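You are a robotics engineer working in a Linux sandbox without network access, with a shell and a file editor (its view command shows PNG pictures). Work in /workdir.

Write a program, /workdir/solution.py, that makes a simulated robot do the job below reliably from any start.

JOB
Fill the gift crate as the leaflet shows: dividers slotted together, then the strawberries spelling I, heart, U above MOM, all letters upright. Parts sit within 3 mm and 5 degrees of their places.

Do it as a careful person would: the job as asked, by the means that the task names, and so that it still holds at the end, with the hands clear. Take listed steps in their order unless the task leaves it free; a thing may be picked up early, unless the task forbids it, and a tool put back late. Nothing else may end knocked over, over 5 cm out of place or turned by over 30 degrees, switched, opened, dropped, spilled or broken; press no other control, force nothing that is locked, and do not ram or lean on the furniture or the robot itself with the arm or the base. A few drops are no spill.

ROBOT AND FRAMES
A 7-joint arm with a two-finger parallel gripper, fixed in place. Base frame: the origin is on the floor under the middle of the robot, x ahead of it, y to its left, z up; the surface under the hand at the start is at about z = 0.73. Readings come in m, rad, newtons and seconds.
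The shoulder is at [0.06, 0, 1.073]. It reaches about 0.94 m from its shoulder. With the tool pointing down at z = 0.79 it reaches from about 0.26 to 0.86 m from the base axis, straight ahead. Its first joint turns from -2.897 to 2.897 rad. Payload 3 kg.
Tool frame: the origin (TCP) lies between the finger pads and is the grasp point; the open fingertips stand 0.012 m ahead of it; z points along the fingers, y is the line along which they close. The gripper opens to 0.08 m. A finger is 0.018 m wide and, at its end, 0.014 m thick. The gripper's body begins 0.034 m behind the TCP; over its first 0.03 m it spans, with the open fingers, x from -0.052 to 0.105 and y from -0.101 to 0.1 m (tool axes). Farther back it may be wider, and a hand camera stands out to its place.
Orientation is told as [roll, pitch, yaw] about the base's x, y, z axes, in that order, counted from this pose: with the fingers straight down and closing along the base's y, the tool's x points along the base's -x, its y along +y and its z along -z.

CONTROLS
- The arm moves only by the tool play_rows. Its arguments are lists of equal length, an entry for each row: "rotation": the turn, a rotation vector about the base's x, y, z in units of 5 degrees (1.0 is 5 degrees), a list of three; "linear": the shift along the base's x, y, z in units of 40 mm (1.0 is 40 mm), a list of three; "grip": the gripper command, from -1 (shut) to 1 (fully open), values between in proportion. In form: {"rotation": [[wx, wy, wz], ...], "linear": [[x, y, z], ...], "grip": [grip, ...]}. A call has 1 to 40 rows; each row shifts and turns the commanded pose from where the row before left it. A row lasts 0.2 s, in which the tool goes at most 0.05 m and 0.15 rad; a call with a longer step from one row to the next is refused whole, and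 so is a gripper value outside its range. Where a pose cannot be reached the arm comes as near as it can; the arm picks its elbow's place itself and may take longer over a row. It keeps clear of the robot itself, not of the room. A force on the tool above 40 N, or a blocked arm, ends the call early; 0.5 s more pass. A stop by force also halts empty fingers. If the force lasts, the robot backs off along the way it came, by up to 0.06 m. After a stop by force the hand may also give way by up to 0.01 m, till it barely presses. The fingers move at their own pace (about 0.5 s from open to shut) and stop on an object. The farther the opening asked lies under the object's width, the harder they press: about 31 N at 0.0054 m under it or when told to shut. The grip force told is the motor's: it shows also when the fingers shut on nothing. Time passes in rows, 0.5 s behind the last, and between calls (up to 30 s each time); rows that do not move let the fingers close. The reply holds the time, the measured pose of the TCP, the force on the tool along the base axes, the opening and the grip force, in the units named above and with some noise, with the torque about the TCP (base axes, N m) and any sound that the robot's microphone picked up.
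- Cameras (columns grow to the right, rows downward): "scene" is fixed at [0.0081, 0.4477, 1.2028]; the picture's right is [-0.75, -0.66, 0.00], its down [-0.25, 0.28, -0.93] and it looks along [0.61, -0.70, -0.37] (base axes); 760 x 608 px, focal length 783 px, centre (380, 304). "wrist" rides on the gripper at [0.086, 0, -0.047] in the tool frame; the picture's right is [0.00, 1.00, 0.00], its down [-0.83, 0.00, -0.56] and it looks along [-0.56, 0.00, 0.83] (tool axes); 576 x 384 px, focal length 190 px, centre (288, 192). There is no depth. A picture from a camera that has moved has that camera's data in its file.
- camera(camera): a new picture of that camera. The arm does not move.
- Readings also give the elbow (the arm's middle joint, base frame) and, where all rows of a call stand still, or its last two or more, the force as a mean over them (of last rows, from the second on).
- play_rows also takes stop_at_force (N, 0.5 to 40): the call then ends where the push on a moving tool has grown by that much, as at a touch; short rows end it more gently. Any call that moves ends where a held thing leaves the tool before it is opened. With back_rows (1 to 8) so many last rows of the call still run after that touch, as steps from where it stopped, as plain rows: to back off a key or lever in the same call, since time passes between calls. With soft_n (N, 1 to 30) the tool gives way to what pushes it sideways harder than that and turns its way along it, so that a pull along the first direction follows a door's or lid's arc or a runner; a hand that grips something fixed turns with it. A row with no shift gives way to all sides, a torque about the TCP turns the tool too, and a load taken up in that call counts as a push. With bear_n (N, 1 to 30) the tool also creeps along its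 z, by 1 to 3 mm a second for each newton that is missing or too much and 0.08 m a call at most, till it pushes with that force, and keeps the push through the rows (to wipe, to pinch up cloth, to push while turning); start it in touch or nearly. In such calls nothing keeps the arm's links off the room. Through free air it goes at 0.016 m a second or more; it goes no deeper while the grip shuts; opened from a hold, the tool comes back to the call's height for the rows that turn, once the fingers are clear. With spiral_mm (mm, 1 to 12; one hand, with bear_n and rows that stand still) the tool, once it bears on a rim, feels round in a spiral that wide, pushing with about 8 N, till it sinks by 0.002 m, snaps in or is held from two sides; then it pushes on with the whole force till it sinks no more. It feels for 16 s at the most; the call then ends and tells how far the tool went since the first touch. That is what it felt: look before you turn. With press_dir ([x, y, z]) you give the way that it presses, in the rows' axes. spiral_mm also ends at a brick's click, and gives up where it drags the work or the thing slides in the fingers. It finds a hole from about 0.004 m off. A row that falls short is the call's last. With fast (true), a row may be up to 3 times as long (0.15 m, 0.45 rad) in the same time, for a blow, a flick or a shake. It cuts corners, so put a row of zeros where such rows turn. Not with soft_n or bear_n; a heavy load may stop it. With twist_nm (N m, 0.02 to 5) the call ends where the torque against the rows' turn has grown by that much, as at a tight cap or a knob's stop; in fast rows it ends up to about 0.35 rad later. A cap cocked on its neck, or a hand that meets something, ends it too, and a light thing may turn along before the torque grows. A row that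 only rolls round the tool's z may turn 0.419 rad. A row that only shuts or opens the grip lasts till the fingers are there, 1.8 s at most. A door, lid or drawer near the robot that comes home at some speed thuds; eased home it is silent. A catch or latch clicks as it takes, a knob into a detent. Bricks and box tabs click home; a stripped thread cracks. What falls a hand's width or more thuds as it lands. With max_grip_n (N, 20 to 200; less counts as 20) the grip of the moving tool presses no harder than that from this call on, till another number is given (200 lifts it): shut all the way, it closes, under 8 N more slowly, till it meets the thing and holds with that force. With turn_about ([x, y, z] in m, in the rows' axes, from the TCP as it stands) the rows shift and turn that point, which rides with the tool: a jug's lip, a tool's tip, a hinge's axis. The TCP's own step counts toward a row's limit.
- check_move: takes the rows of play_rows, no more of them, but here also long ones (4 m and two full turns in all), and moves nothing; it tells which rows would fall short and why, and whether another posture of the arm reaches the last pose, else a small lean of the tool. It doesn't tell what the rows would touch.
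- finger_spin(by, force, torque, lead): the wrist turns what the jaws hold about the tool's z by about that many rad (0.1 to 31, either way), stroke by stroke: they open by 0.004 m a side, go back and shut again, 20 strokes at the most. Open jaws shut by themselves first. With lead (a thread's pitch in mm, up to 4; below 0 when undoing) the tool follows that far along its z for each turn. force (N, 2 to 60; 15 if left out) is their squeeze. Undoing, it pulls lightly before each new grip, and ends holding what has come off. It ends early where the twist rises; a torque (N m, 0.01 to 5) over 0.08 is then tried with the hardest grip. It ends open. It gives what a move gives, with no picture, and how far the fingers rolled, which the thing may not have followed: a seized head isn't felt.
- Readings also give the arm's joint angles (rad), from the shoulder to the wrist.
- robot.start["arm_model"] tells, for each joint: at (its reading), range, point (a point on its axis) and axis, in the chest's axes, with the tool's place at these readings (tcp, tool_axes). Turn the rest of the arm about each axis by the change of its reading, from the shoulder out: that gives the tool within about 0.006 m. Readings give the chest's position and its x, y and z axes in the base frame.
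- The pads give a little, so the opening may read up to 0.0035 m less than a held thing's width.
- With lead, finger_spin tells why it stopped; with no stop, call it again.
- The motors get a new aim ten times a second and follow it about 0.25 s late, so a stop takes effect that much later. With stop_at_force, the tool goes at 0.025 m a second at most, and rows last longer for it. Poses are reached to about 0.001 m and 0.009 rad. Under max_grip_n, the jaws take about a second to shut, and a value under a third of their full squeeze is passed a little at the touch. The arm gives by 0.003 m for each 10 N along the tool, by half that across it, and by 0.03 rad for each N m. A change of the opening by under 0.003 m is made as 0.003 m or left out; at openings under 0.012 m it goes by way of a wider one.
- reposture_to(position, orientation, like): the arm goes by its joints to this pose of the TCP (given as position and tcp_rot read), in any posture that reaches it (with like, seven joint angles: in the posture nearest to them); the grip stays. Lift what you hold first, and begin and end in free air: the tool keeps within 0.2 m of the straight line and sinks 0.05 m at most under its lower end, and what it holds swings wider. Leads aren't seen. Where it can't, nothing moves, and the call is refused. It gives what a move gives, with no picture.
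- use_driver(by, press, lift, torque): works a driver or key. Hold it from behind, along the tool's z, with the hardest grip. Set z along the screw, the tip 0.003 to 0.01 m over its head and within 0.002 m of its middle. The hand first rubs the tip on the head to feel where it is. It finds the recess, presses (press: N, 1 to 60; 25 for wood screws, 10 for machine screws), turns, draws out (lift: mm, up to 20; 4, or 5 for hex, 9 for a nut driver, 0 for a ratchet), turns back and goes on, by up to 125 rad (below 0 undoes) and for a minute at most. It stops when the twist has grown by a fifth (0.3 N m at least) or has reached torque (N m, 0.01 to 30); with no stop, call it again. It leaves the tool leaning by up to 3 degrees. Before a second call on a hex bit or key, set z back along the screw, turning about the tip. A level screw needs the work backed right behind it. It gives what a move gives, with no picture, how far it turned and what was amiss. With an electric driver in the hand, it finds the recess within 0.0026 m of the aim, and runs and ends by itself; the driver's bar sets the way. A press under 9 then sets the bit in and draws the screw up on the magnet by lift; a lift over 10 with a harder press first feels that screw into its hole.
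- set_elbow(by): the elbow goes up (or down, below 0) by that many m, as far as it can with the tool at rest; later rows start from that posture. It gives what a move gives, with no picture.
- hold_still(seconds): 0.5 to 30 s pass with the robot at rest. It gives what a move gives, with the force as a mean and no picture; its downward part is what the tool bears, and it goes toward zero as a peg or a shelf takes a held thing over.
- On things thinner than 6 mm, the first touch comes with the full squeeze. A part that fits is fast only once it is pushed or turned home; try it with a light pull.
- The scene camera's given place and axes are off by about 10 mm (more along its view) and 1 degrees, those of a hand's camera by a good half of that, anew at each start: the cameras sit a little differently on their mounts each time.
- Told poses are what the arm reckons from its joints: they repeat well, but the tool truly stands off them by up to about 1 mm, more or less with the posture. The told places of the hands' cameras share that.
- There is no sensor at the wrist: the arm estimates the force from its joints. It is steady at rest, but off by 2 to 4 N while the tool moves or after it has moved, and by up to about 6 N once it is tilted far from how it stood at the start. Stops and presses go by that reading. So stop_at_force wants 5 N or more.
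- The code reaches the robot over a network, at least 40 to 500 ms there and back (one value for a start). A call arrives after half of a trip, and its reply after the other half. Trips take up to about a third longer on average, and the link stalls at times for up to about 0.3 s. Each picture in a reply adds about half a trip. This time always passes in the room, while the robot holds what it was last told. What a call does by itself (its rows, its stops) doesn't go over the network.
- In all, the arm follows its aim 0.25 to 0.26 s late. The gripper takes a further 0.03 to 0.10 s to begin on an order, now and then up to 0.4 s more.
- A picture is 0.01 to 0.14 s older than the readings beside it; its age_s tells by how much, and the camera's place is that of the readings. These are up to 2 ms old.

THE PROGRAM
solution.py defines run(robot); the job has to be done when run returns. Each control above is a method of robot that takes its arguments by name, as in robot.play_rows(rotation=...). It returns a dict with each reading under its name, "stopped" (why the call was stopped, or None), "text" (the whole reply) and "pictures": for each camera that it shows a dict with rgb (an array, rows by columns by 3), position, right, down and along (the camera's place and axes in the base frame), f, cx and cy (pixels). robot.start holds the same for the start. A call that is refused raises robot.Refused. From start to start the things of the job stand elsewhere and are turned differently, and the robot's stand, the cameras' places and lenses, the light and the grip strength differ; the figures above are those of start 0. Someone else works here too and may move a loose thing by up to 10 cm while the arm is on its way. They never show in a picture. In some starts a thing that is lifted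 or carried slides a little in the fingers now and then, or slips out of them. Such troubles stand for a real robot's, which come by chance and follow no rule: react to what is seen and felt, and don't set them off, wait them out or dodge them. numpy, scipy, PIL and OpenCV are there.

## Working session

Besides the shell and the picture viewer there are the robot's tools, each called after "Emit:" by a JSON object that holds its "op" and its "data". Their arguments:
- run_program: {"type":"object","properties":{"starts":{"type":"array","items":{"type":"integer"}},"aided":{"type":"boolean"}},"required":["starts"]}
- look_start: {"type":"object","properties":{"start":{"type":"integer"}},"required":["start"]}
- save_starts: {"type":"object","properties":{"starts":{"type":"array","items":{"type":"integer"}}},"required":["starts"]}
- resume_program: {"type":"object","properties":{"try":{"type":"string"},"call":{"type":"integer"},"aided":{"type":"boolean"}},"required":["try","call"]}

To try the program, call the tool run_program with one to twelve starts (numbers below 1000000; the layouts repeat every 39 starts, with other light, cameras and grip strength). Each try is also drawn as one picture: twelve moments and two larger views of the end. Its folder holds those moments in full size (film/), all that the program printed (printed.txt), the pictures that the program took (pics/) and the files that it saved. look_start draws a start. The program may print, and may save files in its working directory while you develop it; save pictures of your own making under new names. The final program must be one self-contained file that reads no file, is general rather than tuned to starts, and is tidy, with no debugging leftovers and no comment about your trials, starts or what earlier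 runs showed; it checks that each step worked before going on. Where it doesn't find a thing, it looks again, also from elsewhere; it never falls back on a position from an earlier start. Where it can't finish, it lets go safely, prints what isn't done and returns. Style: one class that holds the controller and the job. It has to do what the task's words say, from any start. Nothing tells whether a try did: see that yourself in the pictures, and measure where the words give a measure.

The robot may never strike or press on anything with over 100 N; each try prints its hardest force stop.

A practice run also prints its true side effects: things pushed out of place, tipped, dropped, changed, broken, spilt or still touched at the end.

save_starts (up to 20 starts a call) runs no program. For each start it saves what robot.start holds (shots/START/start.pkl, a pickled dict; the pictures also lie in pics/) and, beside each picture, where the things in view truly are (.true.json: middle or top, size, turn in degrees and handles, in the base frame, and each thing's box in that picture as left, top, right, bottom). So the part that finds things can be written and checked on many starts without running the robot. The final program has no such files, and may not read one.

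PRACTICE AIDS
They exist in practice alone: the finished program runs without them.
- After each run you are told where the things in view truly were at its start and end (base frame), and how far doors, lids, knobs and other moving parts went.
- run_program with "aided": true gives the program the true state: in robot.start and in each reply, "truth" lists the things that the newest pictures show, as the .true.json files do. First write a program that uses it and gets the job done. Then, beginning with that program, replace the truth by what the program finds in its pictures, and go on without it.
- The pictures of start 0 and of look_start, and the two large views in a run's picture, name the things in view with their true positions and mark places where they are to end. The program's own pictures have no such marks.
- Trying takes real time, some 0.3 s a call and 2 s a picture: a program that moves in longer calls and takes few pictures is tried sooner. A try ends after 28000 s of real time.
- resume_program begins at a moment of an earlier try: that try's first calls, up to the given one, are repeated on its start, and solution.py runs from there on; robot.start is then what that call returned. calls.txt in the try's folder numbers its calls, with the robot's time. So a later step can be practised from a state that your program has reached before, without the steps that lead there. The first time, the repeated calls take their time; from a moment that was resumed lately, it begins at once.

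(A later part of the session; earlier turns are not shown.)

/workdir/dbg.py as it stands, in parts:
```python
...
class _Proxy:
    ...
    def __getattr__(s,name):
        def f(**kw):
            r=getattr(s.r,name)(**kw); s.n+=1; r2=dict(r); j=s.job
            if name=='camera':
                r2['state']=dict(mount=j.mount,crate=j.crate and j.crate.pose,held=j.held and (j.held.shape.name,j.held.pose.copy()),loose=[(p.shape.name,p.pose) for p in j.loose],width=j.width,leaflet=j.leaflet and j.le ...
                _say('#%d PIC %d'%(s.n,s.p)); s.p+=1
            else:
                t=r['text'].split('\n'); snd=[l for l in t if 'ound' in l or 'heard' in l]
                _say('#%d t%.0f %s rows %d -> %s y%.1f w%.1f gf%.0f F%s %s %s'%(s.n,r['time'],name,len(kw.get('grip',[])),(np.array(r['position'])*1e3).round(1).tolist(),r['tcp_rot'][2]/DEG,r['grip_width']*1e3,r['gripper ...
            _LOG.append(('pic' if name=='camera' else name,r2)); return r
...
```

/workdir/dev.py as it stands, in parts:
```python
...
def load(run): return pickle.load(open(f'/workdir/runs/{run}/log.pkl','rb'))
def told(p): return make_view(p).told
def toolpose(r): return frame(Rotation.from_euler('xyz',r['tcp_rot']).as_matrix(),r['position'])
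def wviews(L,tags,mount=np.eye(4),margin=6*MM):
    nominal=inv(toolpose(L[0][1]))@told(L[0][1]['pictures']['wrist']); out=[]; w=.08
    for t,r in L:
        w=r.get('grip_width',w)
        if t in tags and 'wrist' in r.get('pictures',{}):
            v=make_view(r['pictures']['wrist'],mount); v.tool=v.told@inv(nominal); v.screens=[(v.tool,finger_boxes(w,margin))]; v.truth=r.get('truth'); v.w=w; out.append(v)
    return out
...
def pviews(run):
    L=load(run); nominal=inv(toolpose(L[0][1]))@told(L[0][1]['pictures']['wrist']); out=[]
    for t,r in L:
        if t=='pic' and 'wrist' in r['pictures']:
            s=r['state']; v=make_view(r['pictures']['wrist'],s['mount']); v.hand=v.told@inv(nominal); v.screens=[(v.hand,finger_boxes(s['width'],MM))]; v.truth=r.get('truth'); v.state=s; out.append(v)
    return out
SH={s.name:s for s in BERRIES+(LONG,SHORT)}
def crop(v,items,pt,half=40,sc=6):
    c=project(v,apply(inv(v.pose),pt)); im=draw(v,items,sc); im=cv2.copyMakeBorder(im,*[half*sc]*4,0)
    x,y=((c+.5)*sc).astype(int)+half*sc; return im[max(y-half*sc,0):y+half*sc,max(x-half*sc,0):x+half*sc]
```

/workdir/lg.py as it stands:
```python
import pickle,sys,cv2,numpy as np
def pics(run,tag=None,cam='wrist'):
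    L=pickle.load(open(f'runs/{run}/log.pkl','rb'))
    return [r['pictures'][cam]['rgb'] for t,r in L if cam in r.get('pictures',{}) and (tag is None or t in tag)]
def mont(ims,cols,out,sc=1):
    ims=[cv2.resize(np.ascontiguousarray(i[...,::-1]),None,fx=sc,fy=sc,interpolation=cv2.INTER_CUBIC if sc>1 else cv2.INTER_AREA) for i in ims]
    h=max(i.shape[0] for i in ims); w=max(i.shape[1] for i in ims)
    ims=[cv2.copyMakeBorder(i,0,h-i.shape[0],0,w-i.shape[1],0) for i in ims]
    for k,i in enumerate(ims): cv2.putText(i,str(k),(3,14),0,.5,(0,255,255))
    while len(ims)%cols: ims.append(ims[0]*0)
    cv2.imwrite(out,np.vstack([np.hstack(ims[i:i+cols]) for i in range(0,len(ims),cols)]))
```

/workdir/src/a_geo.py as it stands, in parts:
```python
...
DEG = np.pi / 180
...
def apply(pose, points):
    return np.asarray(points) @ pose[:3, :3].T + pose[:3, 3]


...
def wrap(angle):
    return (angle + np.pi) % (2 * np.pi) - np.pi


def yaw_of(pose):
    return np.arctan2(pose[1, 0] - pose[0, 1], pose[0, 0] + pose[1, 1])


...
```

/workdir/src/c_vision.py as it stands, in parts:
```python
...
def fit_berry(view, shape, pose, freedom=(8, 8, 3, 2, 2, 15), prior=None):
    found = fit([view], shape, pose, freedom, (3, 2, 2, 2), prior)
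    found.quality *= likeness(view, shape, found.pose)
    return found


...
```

```bash
cd /workdir && grep -A60 "take(long" runs/010_start0/trace.txt | grep -v "plan_hold\|PIC" | sed 's/^ *//; s/play_rows rows//' | cut -c1-170 | head -48; echo; for r in 009_start0 010_start1 010_start2 010_start3; do echo $r; grep -B7 "held thing left" runs/$r/trace.txt | grep "#\|take\|travel" | grep -v "!!" | sed 's/^ *//; s/play_rows rows//' | cut -c1-140 | head -6; done
```

```text
take(long divider<663.1 81.6 738.2 y94.8 t0.0> q0.92, <588.5 -118.1 735.8 y-178.2 t0.1>)
travel(<663.3 78.6 810.2 y94.8 t0.0>)
#21 t51  14 -> [662.8, 78.2, 810.3] y94.8 w22.3 gf0 F[1.0, -1.0, 1.0]  
see_part(view, long divider<663.1 81.6 738.2 y94.8 t0.0> q0.92) = long divider<663.2 81.2 738.6 y94.9 t0.3> q1.00
#23 t53  3 -> [663.5, 78.2, 792.6] y94.7 w22.3 gf0 F[0.0, 0.0, 0.0]  
feel(<663.4 78.2 762.6 y94.9 t0.0>)
#24 t55  8 -> [663.8, 78.3, 762.1] y94.7 w22.3 gf0 F[2.0, 1.0, 0.0]  
= -0.0005
#25 t57  2 -> [663.7, 78.5, 762.2] y95.0 w3.2 gf31 F[1.0, 1.0, 1.0]  
#26 t58  4 -> [663.4, 78.4, 773.8] y95.0 w3.2 gf31 F[2.0, -0.0, -2.0]  
= True
insert_divider(long divider)
aim_at(long divider)
travel(<585.8 -118.3 791.5 y1.9 t0.3>)
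#27 t63  17 -> [585.3, -118.0, 790.9] y2.1 w3.2 gf31 F[0.0, 0.0, -0.0]  
see_held(view) = long divider<589.1 -118.1 762.0 y2.1 t3.1> q0.77 inhand [4.3, -0.3, -28.7, -0.1, -3.6, -0.1]
see_crate(view) = True crate<587.9 -118.3 729.8 y-178.2 t0.1> q0.87
= <585.3 -118.2 764.8 y1.9 t3.5>
#29 t64  2 -> [582.6, -119.1, 802.5] y2.1 w3.2 gf31 F[1.0, 0.0, -3.0]  
feel(<583.3 -118.3 788.3 y1.9 t2.5>, <580.3 -118.4 788.3 y1.9 t2.5>, <582.3 -118.3 781.2 y1.9 t2.5>, <583.6 -118.3 774.8 y1.9 t3.5>, <583.6 -118.2 763.8 y1.9 t3.5>)
#30 t68  15 -> [584.4, -118.0, 772.9] y1.9 w3.3 gf31 F[-1.0, -0.0, 1.0] stopped in row 15: the force on the tool changed by as much  
= 0.0092
#31 t70  7 -> [584.4, -118.1, 802.2] y1.9 w3.2 gf31 F[1.0, 0.0, -2.0]  
aim_at(long divider)
travel(<585.3 -118.2 796.8 y1.9 t3.5>)
#32 t72  4 -> [584.8, -118.8, 797.1] y1.9 w3.2 gf31 F[-0.0, -0.0, -1.0]  
see_held(view) = long divider<586.8 -118.5 776.8 y2.3 t3.0> q0.50 inhand [3.1, -0.1, -20.1, -0.2, -6.2, 0.4]
see_crate(view) = True crate<588.7 -118.0 729.9 y-178.1 t0.2> q0.93
= <587.8 -118.1 756.1 y1.5 t6.1>
#34 t74  2 -> [586.5, -118.4, 794.2] y1.5 w3.2 gf31 F[-1.0, -0.0, -0.0]  
feel(<586.7 -118.2 779.9 y1.5 t0.3>, <583.7 -118.3 779.9 y1.5 t0.3>, <584.9 -118.2 772.6 y1.5 t5.1>, <586.1 -118.1 766.1 y1.5 t6.1>, <586.1 -118.1 755.1 y1.5 t6.1>)
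#35 t77  15 -> [584.8, -118.4, 772.8] y1.5 w3.2 gf31 F[-1.0, 0.0, 4.0] stopped in row 12: the force on the tool changed by as much  
= 0.0174
#36 t79  7 -> [584.5, -118.2, 802.8] y1.5 w3.2 gf32 F[0.0, -1.0, -3.0]  
aim_at(long divider)
travel(<587.8 -118.1 788.1 y1.5 t6.1>)
#37 t81  5 -> [587.4, -118.2, 787.4] y1.5 w3.2 gf31 F[1.0, -0.0, -1.0]  
see_held(view) = long divider<587.5 -118.0 769.2 y2.1 t0.6> q0.62 inhand [2.5, -0.0, -18.2, -0.2, -5.7, 0.6]
see_crate(view) = True crate<589.2 -118.1 729.7 y-178.2 t0.2> q0.93
= <588.6 -118.2 754.1 y1.2 t5.6>
#39 t83  2 -> [587.5, -118.3, 792.2] y1.1 w3.2 gf31 F[0.0, -0.0, -2.0]  
feel(<587.6 -118.3 777.9 y1.2 t0.5>, <584.6 -118.4 777.9 y1.2 t0.5>, <585.7 -118.4 770.6 y1.2 t4.6>, <586.8 -118.3 764.1 y1.2 t5.6>, <586.9 -118.3 753.1 y1.2 t5.6>)
#40 t87  15 -> [587.6, -118.1, 760.9] y1.2 w3.2 gf32 F[0.0, 1.0, 1.0] stopped in row 15: the force on the tool changed by as much  
= 0.0078
#41 t89  7 -> [586.7, -118.2, 790.5] y1.2 w3.2 gf31 F[-0.0, -0.0, -2.0]  
aim_at(long divider)
travel(<588.6 -118.2 786.1 y1.2 t5.6>)
#42 t91  6 -> [587.8, -118.6, 785.7] y1.2 w3.2 gf31 F[0.0, 1.0, -1.0]  

009_start0
010_start1
#81 t153  2 -> [519.5, -349.8, 761.5] y-35.1 w32.3 gf18 F[1.0, -2.0, 3.0]  
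#82 t154  4 -> [519.1, -349.6, 773.2] y-35.1 w32.3 gf19 F[0.0, -2.0, 0.0]  
travel(<636.1 -123.4 811.2 y-68.7 t0.6>)
#83 t158  15 -> [636.5, -123.4, 811.7] y-68.8 w5.6 gf0 F[2.0, -1.0, 1.0] stopped in row 15: the held thing left the tool; the command 
010_start2
#145 t308  2 -> [813.9, 240.2, 768.5] y31.8 w31.0 gf17 F[0.0, -0.0, 4.0]  
#146 t309  4 -> [813.2, 239.7, 778.7] y31.8 w29.6 gf18 F[1.0, 0.0, -0.0]  
travel(<623.0 383.5 813.5 y134.4 t0.5>)
#147 t313  17 -> [656.2, 357.5, 817.3] y116.6 w0.0 gf0 F[-1.0, 1.0, 1.0] stopped in row 13: the held thing left the tool; the command 
010_start3
#38 t76  2 -> [303.8, 591.0, 762.7] y145.6 w3.1 gf35 F[2.0, 1.0, 2.0]  
#39 t77  4 -> [303.5, 590.5, 774.2] y145.6 w3.1 gf35 F[1.0, 1.0, 3.0]  
travel(<461.1 389.0 791.9 y137.8 t0.3>)
#40 t80  16 -> [408.3, 455.4, 817.1] y140.2 w0.0 gf26 F[3.0, -0.0, 2.0] stopped in row 10: the held thing left the tool; the command grep: runs/009_start0/trace.txt: No such file or directory
```

```bash
cd /workdir && cat > show.py <<'E'
import sys
from dev import *
run=sys.argv[1]; V=pviews(run); idx=[int(a) for a in sys.argv[2].split(',')]; ims=[]
for k in idx:
    v=V[k]; im=np.clip(255*(v.image/255)**.8,0,255).astype(np.uint8); ims.append(im)
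    if v.truth and len(sys.argv)>3:
        for t in v.truth:
            if any(w in t['name'] for w in sys.argv[3].split(',')): print(k,t['name'],t['centre'],t['yaw'],t['tilt'],t['foot_top_z'],t['size'],'in hand',(apply(inv(v.hand),t['centre'])*1e3).round(1))
mont(ims,3 if len(ims)>4 or len(ims)==3 else 2,'v/a.png',1)
E
grep "PIC\|take(\|!! \(take\|trav\|set_b\)" runs/010_start3/trace.txt | sed 's/^ *//' | cut -c1-60 | tr '\n' ';' | cut -c1-1500; python show.py 010_start0 11,12,13 long;  cp v/a.png v/b.png; python show.py 010_start3 14,15,16,17,18,19 short
```

```text
#2 PIC 0;#4 PIC 1;#6 PIC 2;#8 PIC 3;#10 PIC 4;#12 PIC 5;#14 PIC 6;#16 PIC 7;#18 PIC 8;#20 PIC 9;take(long divider<363.0 647.4 737.8 y145.4 t0.1> q0.89, <491;#22 PIC 10;#28 PIC 11;#33 PIC 12;take(short divider<317.5 581.0 738.2 y145.5 t0.1> q0.90, <47;#35 PIC 13;!! travel: RuntimeError('a move was stopped: stopped in row ;take(short divider<340.3 614.0 738.1 y145.6 t0.0> q0.88, <47;#44 PIC 14;#50 PIC 15;#55 PIC 16;#57 PIC 17;#59 PIC 18;#61 PIC 19;take(short divider<362.8 625.6 737.8 y145.6 t0.0> q0.70, <51;#63 PIC 20;!! take: RuntimeError('the short divider is no longer where ;#67 PIC 21;#69 PIC 22;#71 PIC 23;take(short divider<358.2 629.5 737.8 y145.9 t0.1> q0.71, <51;#73 PIC 24;!! take: RuntimeError('the short divider is no longer where ;#77 PIC 25;#79 PIC 26;#81 PIC 27;#83 PIC 28;!! travel: RuntimeError('a move was stopped: stopped in row ;#88 PIC 29;#90 PIC 30;#92 PIC 31;#94 PIC 32;!! travel: RuntimeError('a move was stopped: stopped in row ;#99 PIC 33;#101 PIC 34;#103 PIC 35;#105 PIC 36;!! travel: RuntimeError('a move was stopped: stopped in row ;#110 PIC 37;#112 PIC 38;take(berry I<702.3 179.6 734.0 y-45.7 t2.1> q0.96, <428.4 38;#114 PIC 39;#120 PIC 40;#125 PIC 41;take(berry heart<603.6 302.9 734.7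 y-80.2 t1.1> q0.92, <466.;#127 PIC 42;#133 PIC 43;!! set_berry: RuntimeError('the berry met something over its;
11 long divider [0.588, -0.118, 0.779] -178.0 1 [0.766, 0.791] [0.172, 0.004, 0.024] in hand [  3.1  -0.1 -11.7]
12 long divider [0.586, -0.119, 0.784] -178.0 7 [0.761, 0.807] [0.172, 0.004, 0.024] in hand [  1.9  -0.5 -12.9]
13 long divider [0.588, -0.118, 0.775] -178.0 9 [0.749, 0.8] [0.172, 0.004, 0.024] in hand [  2.3  -0.  -12.4]
14 short divider [0.391, 0.484, 0.748] -39.0 89 [0.73, 0.767] [0.14, 0.004, 0.024] in hand [-132.6   77.8  -61.3]
14 short divider [0.34, 0.614, 0.75] -35.0 0 [0.738, 0.762] [0.14, 0.004, 0.024] in hand [-17.   -0.6 -60.2]
15 short divider [0.391, 0.484, 0.748] -39.0 89 [0.73, 0.767] [0.14, 0.004, 0.024] in hand [116.6 -24.3 -45.3]
15 short divider [0.474, 0.377, 0.78] -42.0 1 [0.768, 0.792] [0.14, 0.004, 0.024] in hand [-16.7  -0.7 -13. ]
16 short divider [0.389, 0.486, 0.748] -39.0 89 [0.73, 0.767] [0.14, 0.004, 0.024] in hand [117.4 -23.6 -59.4]
16 short divider [0.473, 0.379, 0.748] -42.0 0 [0.736, 0.76] [0.14, 0.004, 0.024] in hand [-16.8  -1.1 -58.6]
17 short divider [0.389, 0.486, 0.748] -39.0 89 [0.73, 0.767] [0.14, 0.004, 0.024] in hand [  23.1  132.1 -202.7]
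17 short divider [0.473, 0.379, 0.748] -42.0 0 [0.736, 0.76] [0.14, 0.004, 0.024] in hand [  12.1   -3.5 -202.4]
18 short divider [0.389, 0.486, 0.748] -39.0 89 [0.73, 0.767] [0.14, 0.004, 0.024] in hand [-192.7  421.2 -223.6]
18 short divider [0.473, 0.379, 0.748] -42.0 0 [0.736, 0.76] [0.14, 0.004, 0.024] in hand [-128.4  301.3 -223.2]
19 short divider [0.389, 0.486, 0.748] -39.0 89 [0.73, 0.767] [0.14, 0.004, 0.024] in hand [ 268.8  374.8 -224.5]
19 short divider [0.473, 0.379, 0.748] -42.0 0 [0.736, 0.76] [0.14, 0.004, 0.024] in hand [ 196.9  259.3 -223.7]
```

View /workdir/v/a.png

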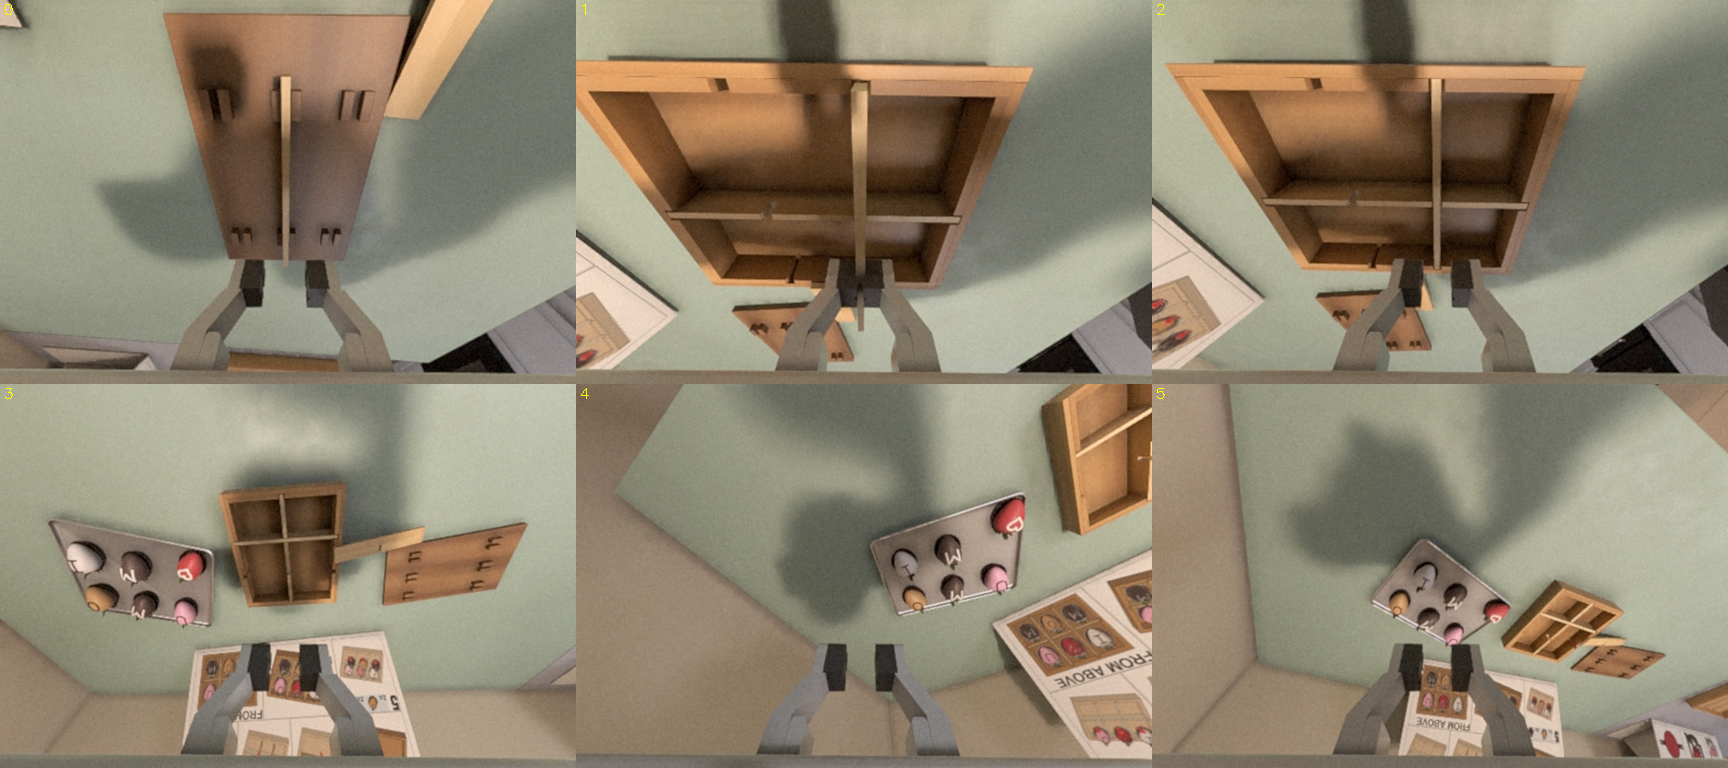

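View /workdir/v/b.png

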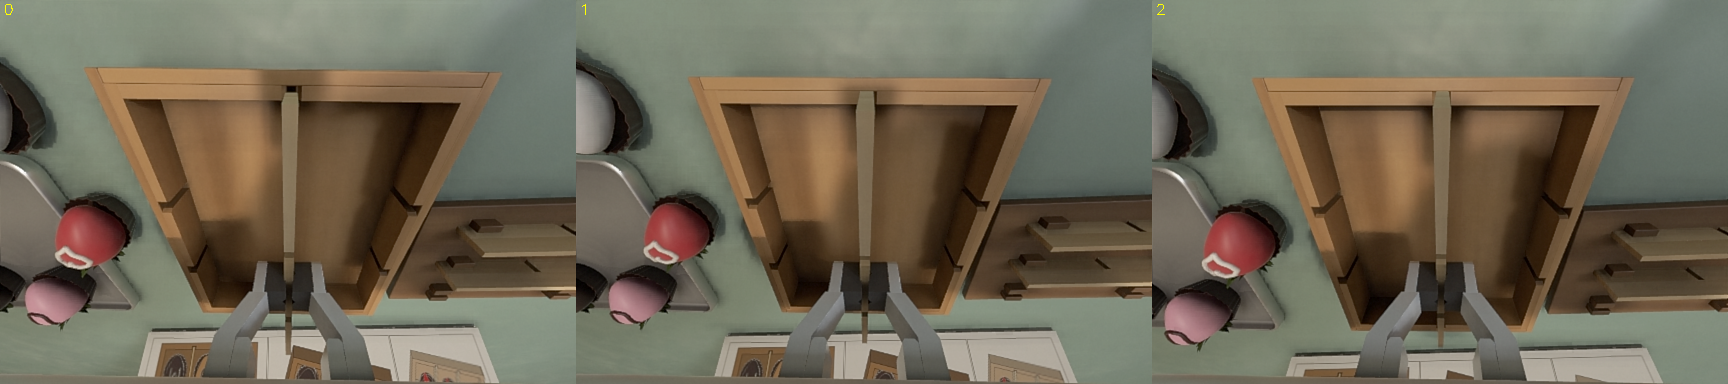

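```bash
cd /workdir && cat > held.py <<'E'
import sys
from dev import *
for run in sys.argv[1:]:
    L=load(run); print(run); line=''; was=False; prev=None
    for k,(t,r) in enumerate(L):
        if 'position' not in r or not r.get('truth'): continue
        H=toolpose(r); held=r['gripper_force']>8
        parts=[x for x in r['truth'] if 'straw' in x['name'] or x['name'].endswith('divider')]
        if not parts: continue
        if held and not was: cur=min(parts,key=lambda x:norm(np.subtract(x['centre'],r['position']))); line=cur['name'][:5]+' #%d'%k
        if held or was:
            c=[x for x in parts if x['name']==cur['name']]
            if c:
                x=min(c,key=lambda x:norm(np.subtract(x['centre'],r['position']))); d=apply(inv(H),x['centre'])*1e3
                a=wrap(4*(x['yaw']*DEG-yaw_of(H)))/4/DEG
                line+=' %s%.0f,%.0f,%.0f/%.0f t%d w%.1f%s'%('|' if held else '=>',*d,a,x['tilt'],r['grip_width']*1e3,' LOST' if 'left the' in (r['stopped'] or '') else '')
        if was and not held: print('  ',line)
        was=held
    if was: print('  ',line)
E
python held.py 010_start1 010_start2 010_start3; grep "see_held\|check(\|= (berry" runs/010_start2/trace.txt | sed 's/^ *//' | cut -c1-150
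```

```text
010_start1
   long  #25 |3,1,-12/0 t0 w3.5 |4,1,-12/0 t0 w3.5 |3,0,-16/0 t1 w3.2 |3,0,-16/0 t5 w3.2 |3,0,-16/0 t0 w3.2 =>3,0,-16/0 t0 w15.2
   short #38 |-16,0,-13/-0 t1 w3.2 |-16,0,-13/-0 t0 w3.2 |-16,-0,-13/0 t1 w3.2 |-17,1,-13/-1 t7 w3.2 |-17,0,-12/1 t0 w3.2 =>-17,0,-12/-0 t0 w15.2
   short #51 |-17,1,-13/0 t0 w3.2 |-17,1,-12/0 t0 w3.2 |-16,1,-12/0 t0 w3.2 |-16,1,-12/0 t7 w3.2 |-16,0,-13/0 t0 w3.2 =>-16,0,-13/0 t0 w15.2
   white #68 |-7,1,-13/1 t0 w32.3 |-6,0,-13/1 t0 w32.3 |-6,-0,-17/0 t5 w30.9 |-6,0,-17/1 t5 w30.9 |-6,-0,-17/1 t5 w30.9 =>-6,2,-18/1 t0 w42.9
   red h #81 |-7,-0,-13/1 t0 w32.3 |-6,0,-12/1 t0 w32.3 =>-4,-6,-57/-7 t0 w5.6 LOST
010_start2
   long  #25 |3,-0,-14/0 t0 w3.2 |3,0,-13/1 t0 w3.2 |3,-1,-13/-0 t0 w3.2 |3,-1,-13/0 t6 w3.2 |3,-1,-13/0 t0 w3.2 =>3,-1,-13/0 t0 w15.2
   short #38 |-18,-0,-13/0 t1 w3.6 |-17,0,-13/1 t1 w3.6 |-17,0,-13/-0 t1 w3.6 |-17,0,-13/-0 t7 w3.6 |-17,1,-13/-0 t0 w3.6 =>-17,0,-13/-1 t0 w15.6
   short #51 |-18,0,-13/0 t1 w3.6 |-17,0,-13/0 t1 w3.6 |-17,0,-13/0 t1 w3.6 |-17,0,-13/-0 t7 w3.6 |-17,1,-13/1 t0 w3.6 =>-17,1,-11/1 t0 w15.6
   white #68 |-7,0,-13/1 t0 w32.4 |-7,0,-12/1 t0 w32.4 |-7,1,-13/2 t1 w32.4 |-8,1,-12/2 t1 w32.4 |-7,1,-13/2 t1 w32.4 =>-8,2,-19/2 t0 w44.4
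   red h #81 |-6,1,-13/1 t0 w32.4 |-6,1,-12/1 t0 w32.2 |-6,0,-14/0 t5 w32.2 |-6,1,-14/0 t5 w32.2 |-5,1,-15/0 t18 w32.4 =>-5,0,-15/0 t18 w44.4
   pink  #94 |-7,0,-13/1 t0 w32.2 |-7,-0,-13/1 t0 w32.2 |-8,1,-15/0 t8 w31.8 |-7,1,-16/0 t9 w31.8 |-7,1,-15/0 t9 w31.8 =>-7,4,-21/1 t0 w43.8
   brown #107 |-6,1,-14/1 t0 w32.4 |-6,1,-13/1 t0 w32.4 |-7,0,-14/1 t0 w32.4 |-7,1,-14/1 t1 w32.4 |-7,1,-13/1 t1 w32.4 =>-8,1,-18/1 t0 w44.4
   beige #120 |-8,0,-11/0 t0 w32.2 |-7,0,-11/0 t0 w32.2 |-7,-0,-11/0 t11 w32.2 |-7,1,-11/1 t1 w32.2 |-7,1,-11/1 t0 w32.2 =>-7,1,-12/1 t0 w44.2
   beige #132 |-7,1,-12/1 t0 w32.2 |-7,1,-12/1 t0 w32.2 |-8,1,-12/1 t1 w32.2 |-8,1,-12/1 t1 w32.2 |-8,1,-12/0 t2 w32.2 =>-8,0,-19/0 t0 w44.2
   brown #145 |-6,-1,-15/0 t4 w31.0 |-6,-2,-17/0 t10 w29.6 =>-35,-1,-60/-25 t36 w0.0 LOST
010_start3
   long  #25 |4,0,-12/-0 t1 w3.2 |4,0,-12/-0 t1 w3.2 |4,1,-13/1 t1 w3.2 |4,-1,-13/1 t6 w3.2 |4,0,-12/0 t1 w3.2 =>3,-0,-11/0 t0 w15.2
   short #38 |-17,0,-13/0 t0 w3.1 |-17,-0,-12/0 t0 w3.1 |31,-11,-69/1 t89 w0.0 LOST =>31,-11,-69/1 t89 w12.0
   short #47 |-16,-0,-13/-0 t1 w3.1 |-17,-0,-13/1 t0 w3.1 |-17,0,-13/0 t1 w3.1 |-16,0,-13/0 t7 w3.1 |-17,0,-13/0 t1 w3.1 =>-17,-0,-11/0 t0 w15.1
   white #117 |-6,1,-14/1 t0 w32.2 |-6,0,-13/1 t0 w32.2 |-5,0,-13/0 t1 w32.2 |-6,1,-14/0 t1 w32.2 |-6,1,-14/0 t0 w32.2 =>-6,1,-19/0 t0 w44.2
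   red h #130 |-6,0,-13/0 t0 w32.3 |-6,0,-12/0 t0 w32.3 |-5,-0,-18/0 t20 w29.6 |-5,0,-18/-1 t20 w29.6 |-6,0,-18/-1 t20 w29.6
see_held(view) = long divider<571.1 357.6 767.5 y44.0 t0.6> q0.95 inhand [3.7, -0.8, -24.3, -0.0, 0.3, -0.4]
check(long divider)
see_held(view) = short divider<552.3 339.4 769.3 y133.6 t0.7> q0.91 inhand [-17.0, -0.8, -23.4, -0.5, 0.3, -0.4]
check(short divider)
see_held(view) = short divider<589.5 380.0 768.9 y133.4 t0.6> q0.91 inhand [-16.4, -0.7, -23.5, -0.3, 0.4, -0.4]
check(short divider)
see_held(view) = berry I<501.7 348.4 778.9 y44.9 t1.2> q0.91 inhand [0.3, -7.1, -31.3, 1.9, 0.2, 1.0]
check(berry I)
= (berry I<503.7 345.3 737.2 y44.0 t1.8> q0.86, [0.3, -2.0, 1.0, 1.6, -0.6, -0.5])
see_held(view) = berry heart<543.2 384.0 781.3 y45.2 t1.6> q0.35 inhand [0.2, -9.3, -29.6, -1.9, -0.4, 0.8]
check(berry heart)
= (berry heart<537.4 389.7 736.7 y45.3 t5.4> q0.48, [-0.5, 5.6, 0.3, 5.2, -1.0, 0.9])
see_held(view) = berry U<581.9 424.5 780.4 y46.3 t1.8> q0.04 inhand [0.3, -8.6, -30.9, 1.5, -0.4, 1.6]
check(berry U)
= (berry U<581.7 425.7 736.4 y42.5 t2.4> q0.00, [0.6, -0.5, 0.2, -1.0, -2.2, -1.9])
see_held(view) = berry M<547.6 298.3 779.9 y44.2 t1.5> q0.68 inhand [0.1, -7.4, -31.8, 1.1, 0.7, -0.2]
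check(berry M)
= (berry M<550.1 296.7 737.7 y44.6 t0.7> q0.93, [-0.9, -1.4, 1.4, 0.3, -0.6, 0.3])
see_held(view) = berry O<588.5 337.1 780.2 y45.8 t1.4> q0.64 inhand [-0.4, -7.1, -31.2, 0.5, 1.3, 1.3]
check(berry O)
= (berry O<590.0 337.6 736.7 y42.5 t1.2> q0.80, [0.2, -0.7, 0.6, 1.1, -0.4, -1.9])
```

```bash
cd /workdir && cat > t12.py <<'E'
import sys
from dev import *
ims=[]
for run in sys.argv[1:]:
  V=pviews(run)
  for k,v in enumerate(V):
    if v.state['held'] and 'berry' in v.state['held'][0]:
        sh=SH[v.state['held'][0]]; pose=v.hand@v.state['held'][1]
        g=fit_berry(v,sh,pose,(1,5,3,10,3,8)); ims.append(crop(v,[(sh,g.pose)],apply(pose,[0,0,.02]),60,3))
        print(run,k,sh.name,round(g.quality,2))
mont(ims[:10],5,'v/a.png')
E
python t12.py 010_start2 010_start3 010_start1; grep -A22 "take(berry I" runs/010_start2/trace.txt | sed 's/^ *//; s/play_rows rows//' | cut -c1-150 | grep -v "plan_\|PIC"; grep -A40 "take(berry I" runs/010_start2/trace.txt | sed 's/^ *//; s/play_rows rows//' | cut -c1-150 | tail -18 | head -11
```

```text
010_start2 22 berry I 0.91
010_start2 25 berry heart 0.35
010_start2 28 berry U 0.04
010_start2 31 berry M 0.68
010_start2 34 berry O 0.67
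010_start2 36 berry O 0.64
010_start3 40 berry I 0.71
010_start3 43 berry heart 0.22
010_start1 22 berry I 0.21
take(berry I<798.9 129.5 730.7 y-32.7 t1.0> q0.87, <503.7 348.4 736.0 y44.1 t0.1>)
travel(<803.2 136.3 809.7 y57.3 t0.0>)
#64 t146  9 -> [802.9, 136.5, 809.3] y57.4 w49.6 gf0 F[2.0, 0.0, -0.0]  
see_part(view, berry I<798.9 129.5 730.7 y-32.7 t1.0> q0.87) = berry I<798.7 130.0 735.1 y-32.9 t1.1> q0.88
#66 t148  3 -> [803.2, 137.0, 796.1] y56.8 w49.6 gf0 F[1.0, 2.0, 1.0]  
feel(<803.1 136.7 766.1 y57.1 t0.0>)
#67 t151  8 -> [803.3, 137.1, 765.4] y56.8 w49.6 gf0 F[2.0, 2.0, 0.0]  
= -0.0007
#68 t153  2 -> [803.3, 137.2, 765.6] y56.8 w32.4 gf18 F[2.0, 2.0, 0.0]  
#69 t154  4 -> [803.3, 136.9, 777.4] y56.8 w32.4 gf19 F[3.0, 1.0, -1.0]  
= True
set_berry(berry I)
aim_at(berry I)
travel(<497.5 355.1 810.4 y133.9 t1.3>)
#70 t159  20 -> [497.1, 354.9, 809.9] y134.0 w32.4 gf18 F[0.0, 2.0, -1.0]  
see_held(view) = berry I<501.7 348.4 778.9 y44.9 t1.2> q0.91 inhand [0.3, -7.1, -31.3, 1.9, 0.2, 1.0]
see_crate(view) = True crate<567.6 362.1 730.3 y44.2 t0.1> q0.87
= <497.8 353.1 767.3 y133.2 t1.9>
#72 t161  2 -> [497.9, 352.8, 804.2] y133.4 w32.4 gf18 F[0.0, 2.0, -0.0]  
feel(<497.8 353.1 773.8 y133.2 t1.9>)
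#73 t164  8 -> [498.4, 352.8, 773.4] y133.4 w32.4 gf18 F[1.0, 2.0, 2.0]  
= -0.0005
settle(<497.8 353.1 773.8 y133.2 t1.9>, 0.0010)
let_go()
#74 t165  2 -> [498.3, 352.8, 773.4] y133.4 w44.4 gf0 F[2.0, 3.0, 1.0]  
#75 t167  5 -> [496.5, 353.8, 821.0] y133.4 w44.4 gf0 F[-1.0, 0.0, -0.0]  
check(berry I)
#76 PIC 23
see_crate(view) = True crate<565.9 361.4 730.2 y44.4 t0.1> q0.90
= (berry I<503.7 345.3 737.2 y44.0 t1.8> q0.86, [0.3, -2.0, 1.0, 1.6, -0.6, -0.5])
```

```bash
cd /workdir; ls; wc -l src/*; cat src/a_geo.py src/b_shapes.py
```

```text
__pycache__
base.py
bm0.pkl
bm0.py
bm1.pkl
bm1.py
brows.pkl
build.sh
cal0.py
cal5.pkl
dbg.py
dev.py
held.py
lay.py
lf.py
lg.py
mont.py
mounts.pkl
pics
runs
shots
show.py
solution.py
src
start0
t1.py
t10.py
t11.py
t12.py
t2.py
t3.py
t4.py
t5.py
t6.py
t7.py
t8.py
t9.py
v
vis.py
  110 src/a_geo.py
  132 src/b_shapes.py
  378 src/c_vision.py
  474 src/d_job.py
 1094 total
"""Fills the gift crate: three dividers, then the berries I, heart, U above M, O, M.

Things are found by fitting models of their edges to the hand camera's pictures. Poses are
4 x 4 matrices in the base frame; a thing's origin is the middle of its underside.
"""
from itertools import product
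from types import SimpleNamespace

import cv2
import numpy as np
from numpy.linalg import inv, norm
from scipy.interpolate import CubicSpline
from scipy.spatial.transform import Rotation

MM = 1e-3
DEG = np.pi / 180
TABLE_Z = 0.73
SHOULDER = np.array([0.06, 0.0, 1.073])
FINGERTIP = 12 * MM

CRATE_HALF = np.array([92, 76]) * MM
CRATE_INNER = np.array([82, 66]) * MM
CRATE_HEIGHT = 30 * MM
CRATE_FLOOR = 6 * MM
SLOT_X = 28 * MM
RACK_TOP = 8 * MM
RACK_PITCH = 40 * MM
DIVIDER_HEIGHT = 24 * MM
BERRY_AXIS = 19.5 * MM
BERRY_WIDEST = 8 * MM
SURE = 0.6


# ---------------------------------------------------------------- geometry

def turn(x=0.0, y=0.0, z=0.0):
    return cv2.Rodrigues(np.array([x, y, z], float))[0]


def frame(rotation=None, position=(0, 0, 0)):
    pose = np.eye(4)
    pose[:3, 3] = position
    if rotation is not None:
        pose[:3, :3] = rotation
    return pose


def level(x, y, z, yaw=0.0):
    return frame(turn(z=yaw), (x, y, z))


def raised(pose, by):
    return level(0, 0, by) @ pose


def from_twist(twist):
    return frame(turn(*twist[3:]), twist[:3])


def to_twist(pose):
    return np.r_[pose[:3, 3], Rotation.from_matrix(pose[:3, :3]).as_rotvec()]


def apply(pose, points):
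    return np.asarray(points) @ pose[:3, :3].T + pose[:3, 3]


def unit(vectors):
    return vectors / np.maximum(norm(vectors, axis=-1, keepdims=True), 1e-12)


def wrap(angle):
    return (angle + np.pi) % (2 * np.pi) - np.pi


def yaw_of(pose):
    return np.arctan2(pose[1, 0] - pose[0, 1], pose[0, 0] + pose[1, 1])


def tilt_of(pose):
    return np.arccos(np.clip(pose[2, 2], -1, 1))


def apart(a, b):
    """Level distance between two poses."""
    return norm(a[:2, 3] - b[:2, 3])


def azimuth(point):
    return np.arctan2(point[1] - SHOULDER[1], point[0] - SHOULDER[0])


def box(x0, x1, y0, y1, z0, z1):
    return np.sort(np.array([[x0, y0, z0], [x1, y1, z1]]), axis=0)


def blocked(points, eye, boxes):
    """Which of the points have one of the boxes between them and the eye."""
    ray = eye - points
    ray = np.where(np.abs(ray) < 1e-9, 1e-9, ray)[:, None]
    a = (boxes[:, 0] + 1e-4 - points[:, None]) / ray
    b = (boxes[:, 1] - 1e-4 - points[:, None]) / ray
    enter, leave = np.minimum(a, b).max(2), np.maximum(a, b).min(2)
    return ((enter < leave) & (leave > 0) & (enter < 1)).any(1)



def gap_to_boxes(points, boxes):
    outside = np.maximum(boxes[:, 0] - points[:, None], points[:, None] - boxes[:, 1])
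    return norm(np.maximum(outside, 0), axis=2).min()

# ---------------------------------------------------------------- shapes of the things

def along_lines(lines, step):
    """Points and their directions along straight lines given by their two ends."""
    points, directions = [], []
    for start, end, *own_step in lines:
        start, span = np.array(start, float), np.subtract(end, start)
        count = max(1, round(norm(span) / (own_step[0] if own_step else step)))
        points.append(start + np.outer((np.arange(count) + 0.5) / count, span))
        directions.append(np.tile(unit(span), (count, 1)))
    return np.vstack(points), np.vstack(directions)


def crate_shape():
    (x, y), (xi, yi), top, floor = CRATE_HALF, CRATE_INNER, CRATE_HEIGHT, CRATE_FLOOR
    mouth, slot = 6 * MM, 2.2 * MM
    lines = []
    for a, b in product((1, -1), repeat=2):
        for z in (0, top):
            lines += [((0, a * y, z), (b * x, a * y, z)), ((a * x, 0, z), (a * x, b * y, z))]
        lines += [((0, a * yi, floor), (b * xi, a * yi, floor), 10 * MM),
                  ((a * xi, 0, floor), (a * xi, b * yi, floor), 10 * MM),
                  ((a * xi, b * mouth, top), (a * xi, b * yi, top)),
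                  ((0, a * yi, top), (b * (SLOT_X - mouth), a * yi, top)),
                  ((b * (SLOT_X + mouth), a * yi, top), (b * xi, a * yi, top)),
                  ((a * x, b * y, 0), (a * x, b * y, top))]
        sides = [(a * xi, b * slot), (b * (SLOT_X - slot), a * yi), (b * (SLOT_X + slot), a * yi)]
        lines += [((u, v, floor + 3 * MM), (u, v, top - 5 * MM)) for u, v in sides]
    points, directions = along_lines(lines, 5 * MM)
    walls = [box(-x, x, a * yi, a * y, 0, top) for a in (1, -1)]
    walls += [box(a * xi, a * x, -y, y, 0, top) for a in (1, -1)]
    return SimpleNamespace(name="crate", points=points, directions=directions, body=None, solid=points,
                           boxes=np.array(walls + [box(-x, x, -y, y, 0, floor)]))


def rack_shape():
    x, y = 95 * MM, 60 * MM
    lines = [line for a in (1, -1) for z in (0, RACK_TOP)
             for line in (((-x, a * y, z), (x, a * y, z)), ((a * x, -y, z), (a * x, y, z)))]
    points, directions = along_lines(lines, 5 * MM)
    dividers = [box(-0.08, 0.08, k * RACK_PITCH - 2 * MM, k * RACK_PITCH + 2 * MM, RACK_TOP,
                    RACK_TOP + DIVIDER_HEIGHT) for k in (-1, 0, 1)]
    return SimpleNamespace(name="rack", points=points, directions=directions, body=None,
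                           boxes=np.array([box(-x, x, -y, y, 0, RACK_TOP)] + dividers))


def leaflet_shape():
    """A board that leans back from its front edge, where its origin lies."""
    x, depth, top = 0.21, 0.15, 0.265
    steps = [box(-x, x, (k + 0.5) / 12 * depth, depth, 0, (k + 0.45) / 12 * top) for k in range(12)]
    board = [(u, v * depth, v * top) for u in np.linspace(-x, x, 29) for v in np.linspace(0, 1, 21)]
    return SimpleNamespace(name="leaflet", body=None, solid=np.array(board), boxes=np.array(steps))


def divider_shape(name, length, notches):
    x, y, top = length / 2, 2 * MM, DIVIDER_HEIGHT
    cuts = [-x] + [notch + side * 5 * MM for notch in notches for side in (-1, 1)] + [x]
    lines = []
    for a in (1, -1):
        lines += [((u, a * y, top), (v, a * y, top)) for u, v in zip(cuts[::2], cuts[1::2])]
        lines += [((-x, a * y, 0), (x, a * y, 0), 8 * MM)]
        lines += [((a * x, -0.6 * y, z), (a * x, 0.6 * y, z), 0.3 * MM) for z in (0, top)]
        lines += [((a * x, b * y, 4 * MM), (a * x, b * y, top), 3 * MM) for b in (1, -1)]
    points, directions = along_lines(lines, 4 * MM)
    return SimpleNamespace(name=name, points=points, directions=directions, body=None, solid=points,
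                           length=length, boxes=np.array([box(-x, x, -y, y, 0, top)]))


def berry_shape(name, letter_sign, colour, strokes):
    """An egg that lies along y, leaves at +y, with a raised letter that is lighter (+1) or
    darker (-1) than its coat. Strokes are given in mm as seen from above."""
    angles = np.linspace(0, np.pi, 33)
    radii = np.array([0, 4.7, 9.1, 13.0, 16.1, 17.3, 16.1, 10.9, 0]) * MM
    radius = CubicSpline(np.linspace(0, np.pi, 9), radii, bc_type="natural")(angles)
    along = -23.5 * MM + 43.5 * MM * (1 - np.cos(angles)) / 2
    around = np.linspace(0, 2 * np.pi, 40, endpoint=False)
    outward = np.stack([np.cos(around), 0 * around, np.sin(around)], -1)
    body = radius[:, None, None] * outward + np.c_[0 * along, along, 0 * along + BERRY_AXIS][:, None]
    normals = unit(outward - np.gradient(radius, along)[:, None, None] * np.array([0, 1, 0]))

    def on_coat(flat):
        r = np.interp(flat[:, 1], along, radius) + 0.6 * MM
        return np.c_[flat, BERRY_AXIS + np.sqrt(r ** 2 - flat[:, 0] ** 2)]

    lines = [(a, b) for stroke in strokes for a, b in zip(stroke, stroke[1:])]
    flat, flat_directions = along_lines(np.array(lines) * MM, 1.2 * MM)
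    points = on_coat(flat)
    body, normals = body.reshape(-1, 3), normals.reshape(-1, 3)
    to_letter = norm(body[:, None] - points, axis=2)
    bare = (to_letter.min(1) > 3 * MM) & (body[:, 2] > 17 * MM) & (np.abs(body[:, 1] + 2 * MM) < 19 * MM)
    leaves = [(x, 28, z) for x in (-10, 0, 10) for z in (15, 32)]
    return SimpleNamespace(
        name=name, points=points, directions=unit(on_coat(flat + 1e-4 * flat_directions) - points),
        normals=normals[to_letter.argmin(0)], letter_sign=letter_sign, colour=np.array(colour),
        solid=np.vstack([body[::7], np.array(leaves) * MM]), body=body, coat=body[bare][::3], coat_normals=normals[bare][::3],
        boxes=np.array([box(-18, 18, -6, 21, 0, 32), box(-11, 11, -24, 27, 0, 38)]) * MM)


def finger_boxes(opening, margin=0.0):
    """The fingers in the hand's frame: the pads, and the wider parts behind them."""
    gap = opening / 2
    boxes = [box(-x, x, side * (gap + y0), side * (gap + y1), z0, z1) for side in (1, -1)
             for x, y0, y1, z0, z1 in np.array([(9, 0, 14, -12, 10), (11, 4, 22, 6, 22),
                                                (12, 2, 30, 20, 50)]) * MM]
    return np.array(boxes) + np.array([[-margin], [margin]])


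def hand_boxes(opening):
    body, camera = box(-40, 52, -101, 101, 34, 120), box(-108, -40, -25, 25, 30, 90)
    return np.vstack([finger_boxes(opening), np.array([body, camera]) * MM])


def mirrored(half):
    return [half, [(-x, y) for x, y in half]]


CRATE = crate_shape()
RACK = rack_shape()
LEAFLET = leaflet_shape()
LONG = divider_shape("long divider", 172 * MM, (-SLOT_X, SLOT_X))
SHORT = divider_shape("short divider", 140 * MM, ())
BERRY_I = berry_shape("berry I", -1, (0.135, 0.11, 0.15), [
    [(0, -5), (0, 13.2)], [(-5.4, -5), (5.4, -5)], [(-5.4, 13.2), (5.4, 13.2)]])
BERRY_HEART = berry_shape("berry heart", 1, (0.95, 0.13, -0.6), mirrored(
    [(0, 8.3), (0.9, 10.6), (3.6, 12.8), (7.6, 12.0), (9.6, 8.2), (7.8, 3.4), (1.0, -3.2), (0, -5)]))
BERRY_U = berry_shape("berry U", -1, (0.40, 0.24, -0.05), mirrored(
    [(7.3, 13.2), (7.3, 1.0), (6.3, -2.0), (3.7, -4.2), (0, -5)]))
BERRY_M = berry_shape("berry M", 1, (0.27, 0.04, -0.9), mirrored([(8.2, -6), (8.2, 13.3), (0, 0.3)]))
BERRY_O = berry_shape("berry O", -1, (0.34, -0.21, -0.35), mirrored(
    [(7.3 * np.sin(a), 4.1 + 9.1 * np.cos(a)) for a in np.linspace(0, np.pi, 9)]))
BERRIES = (BERRY_I, BERRY_HEART, BERRY_U, BERRY_M, BERRY_O)
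```

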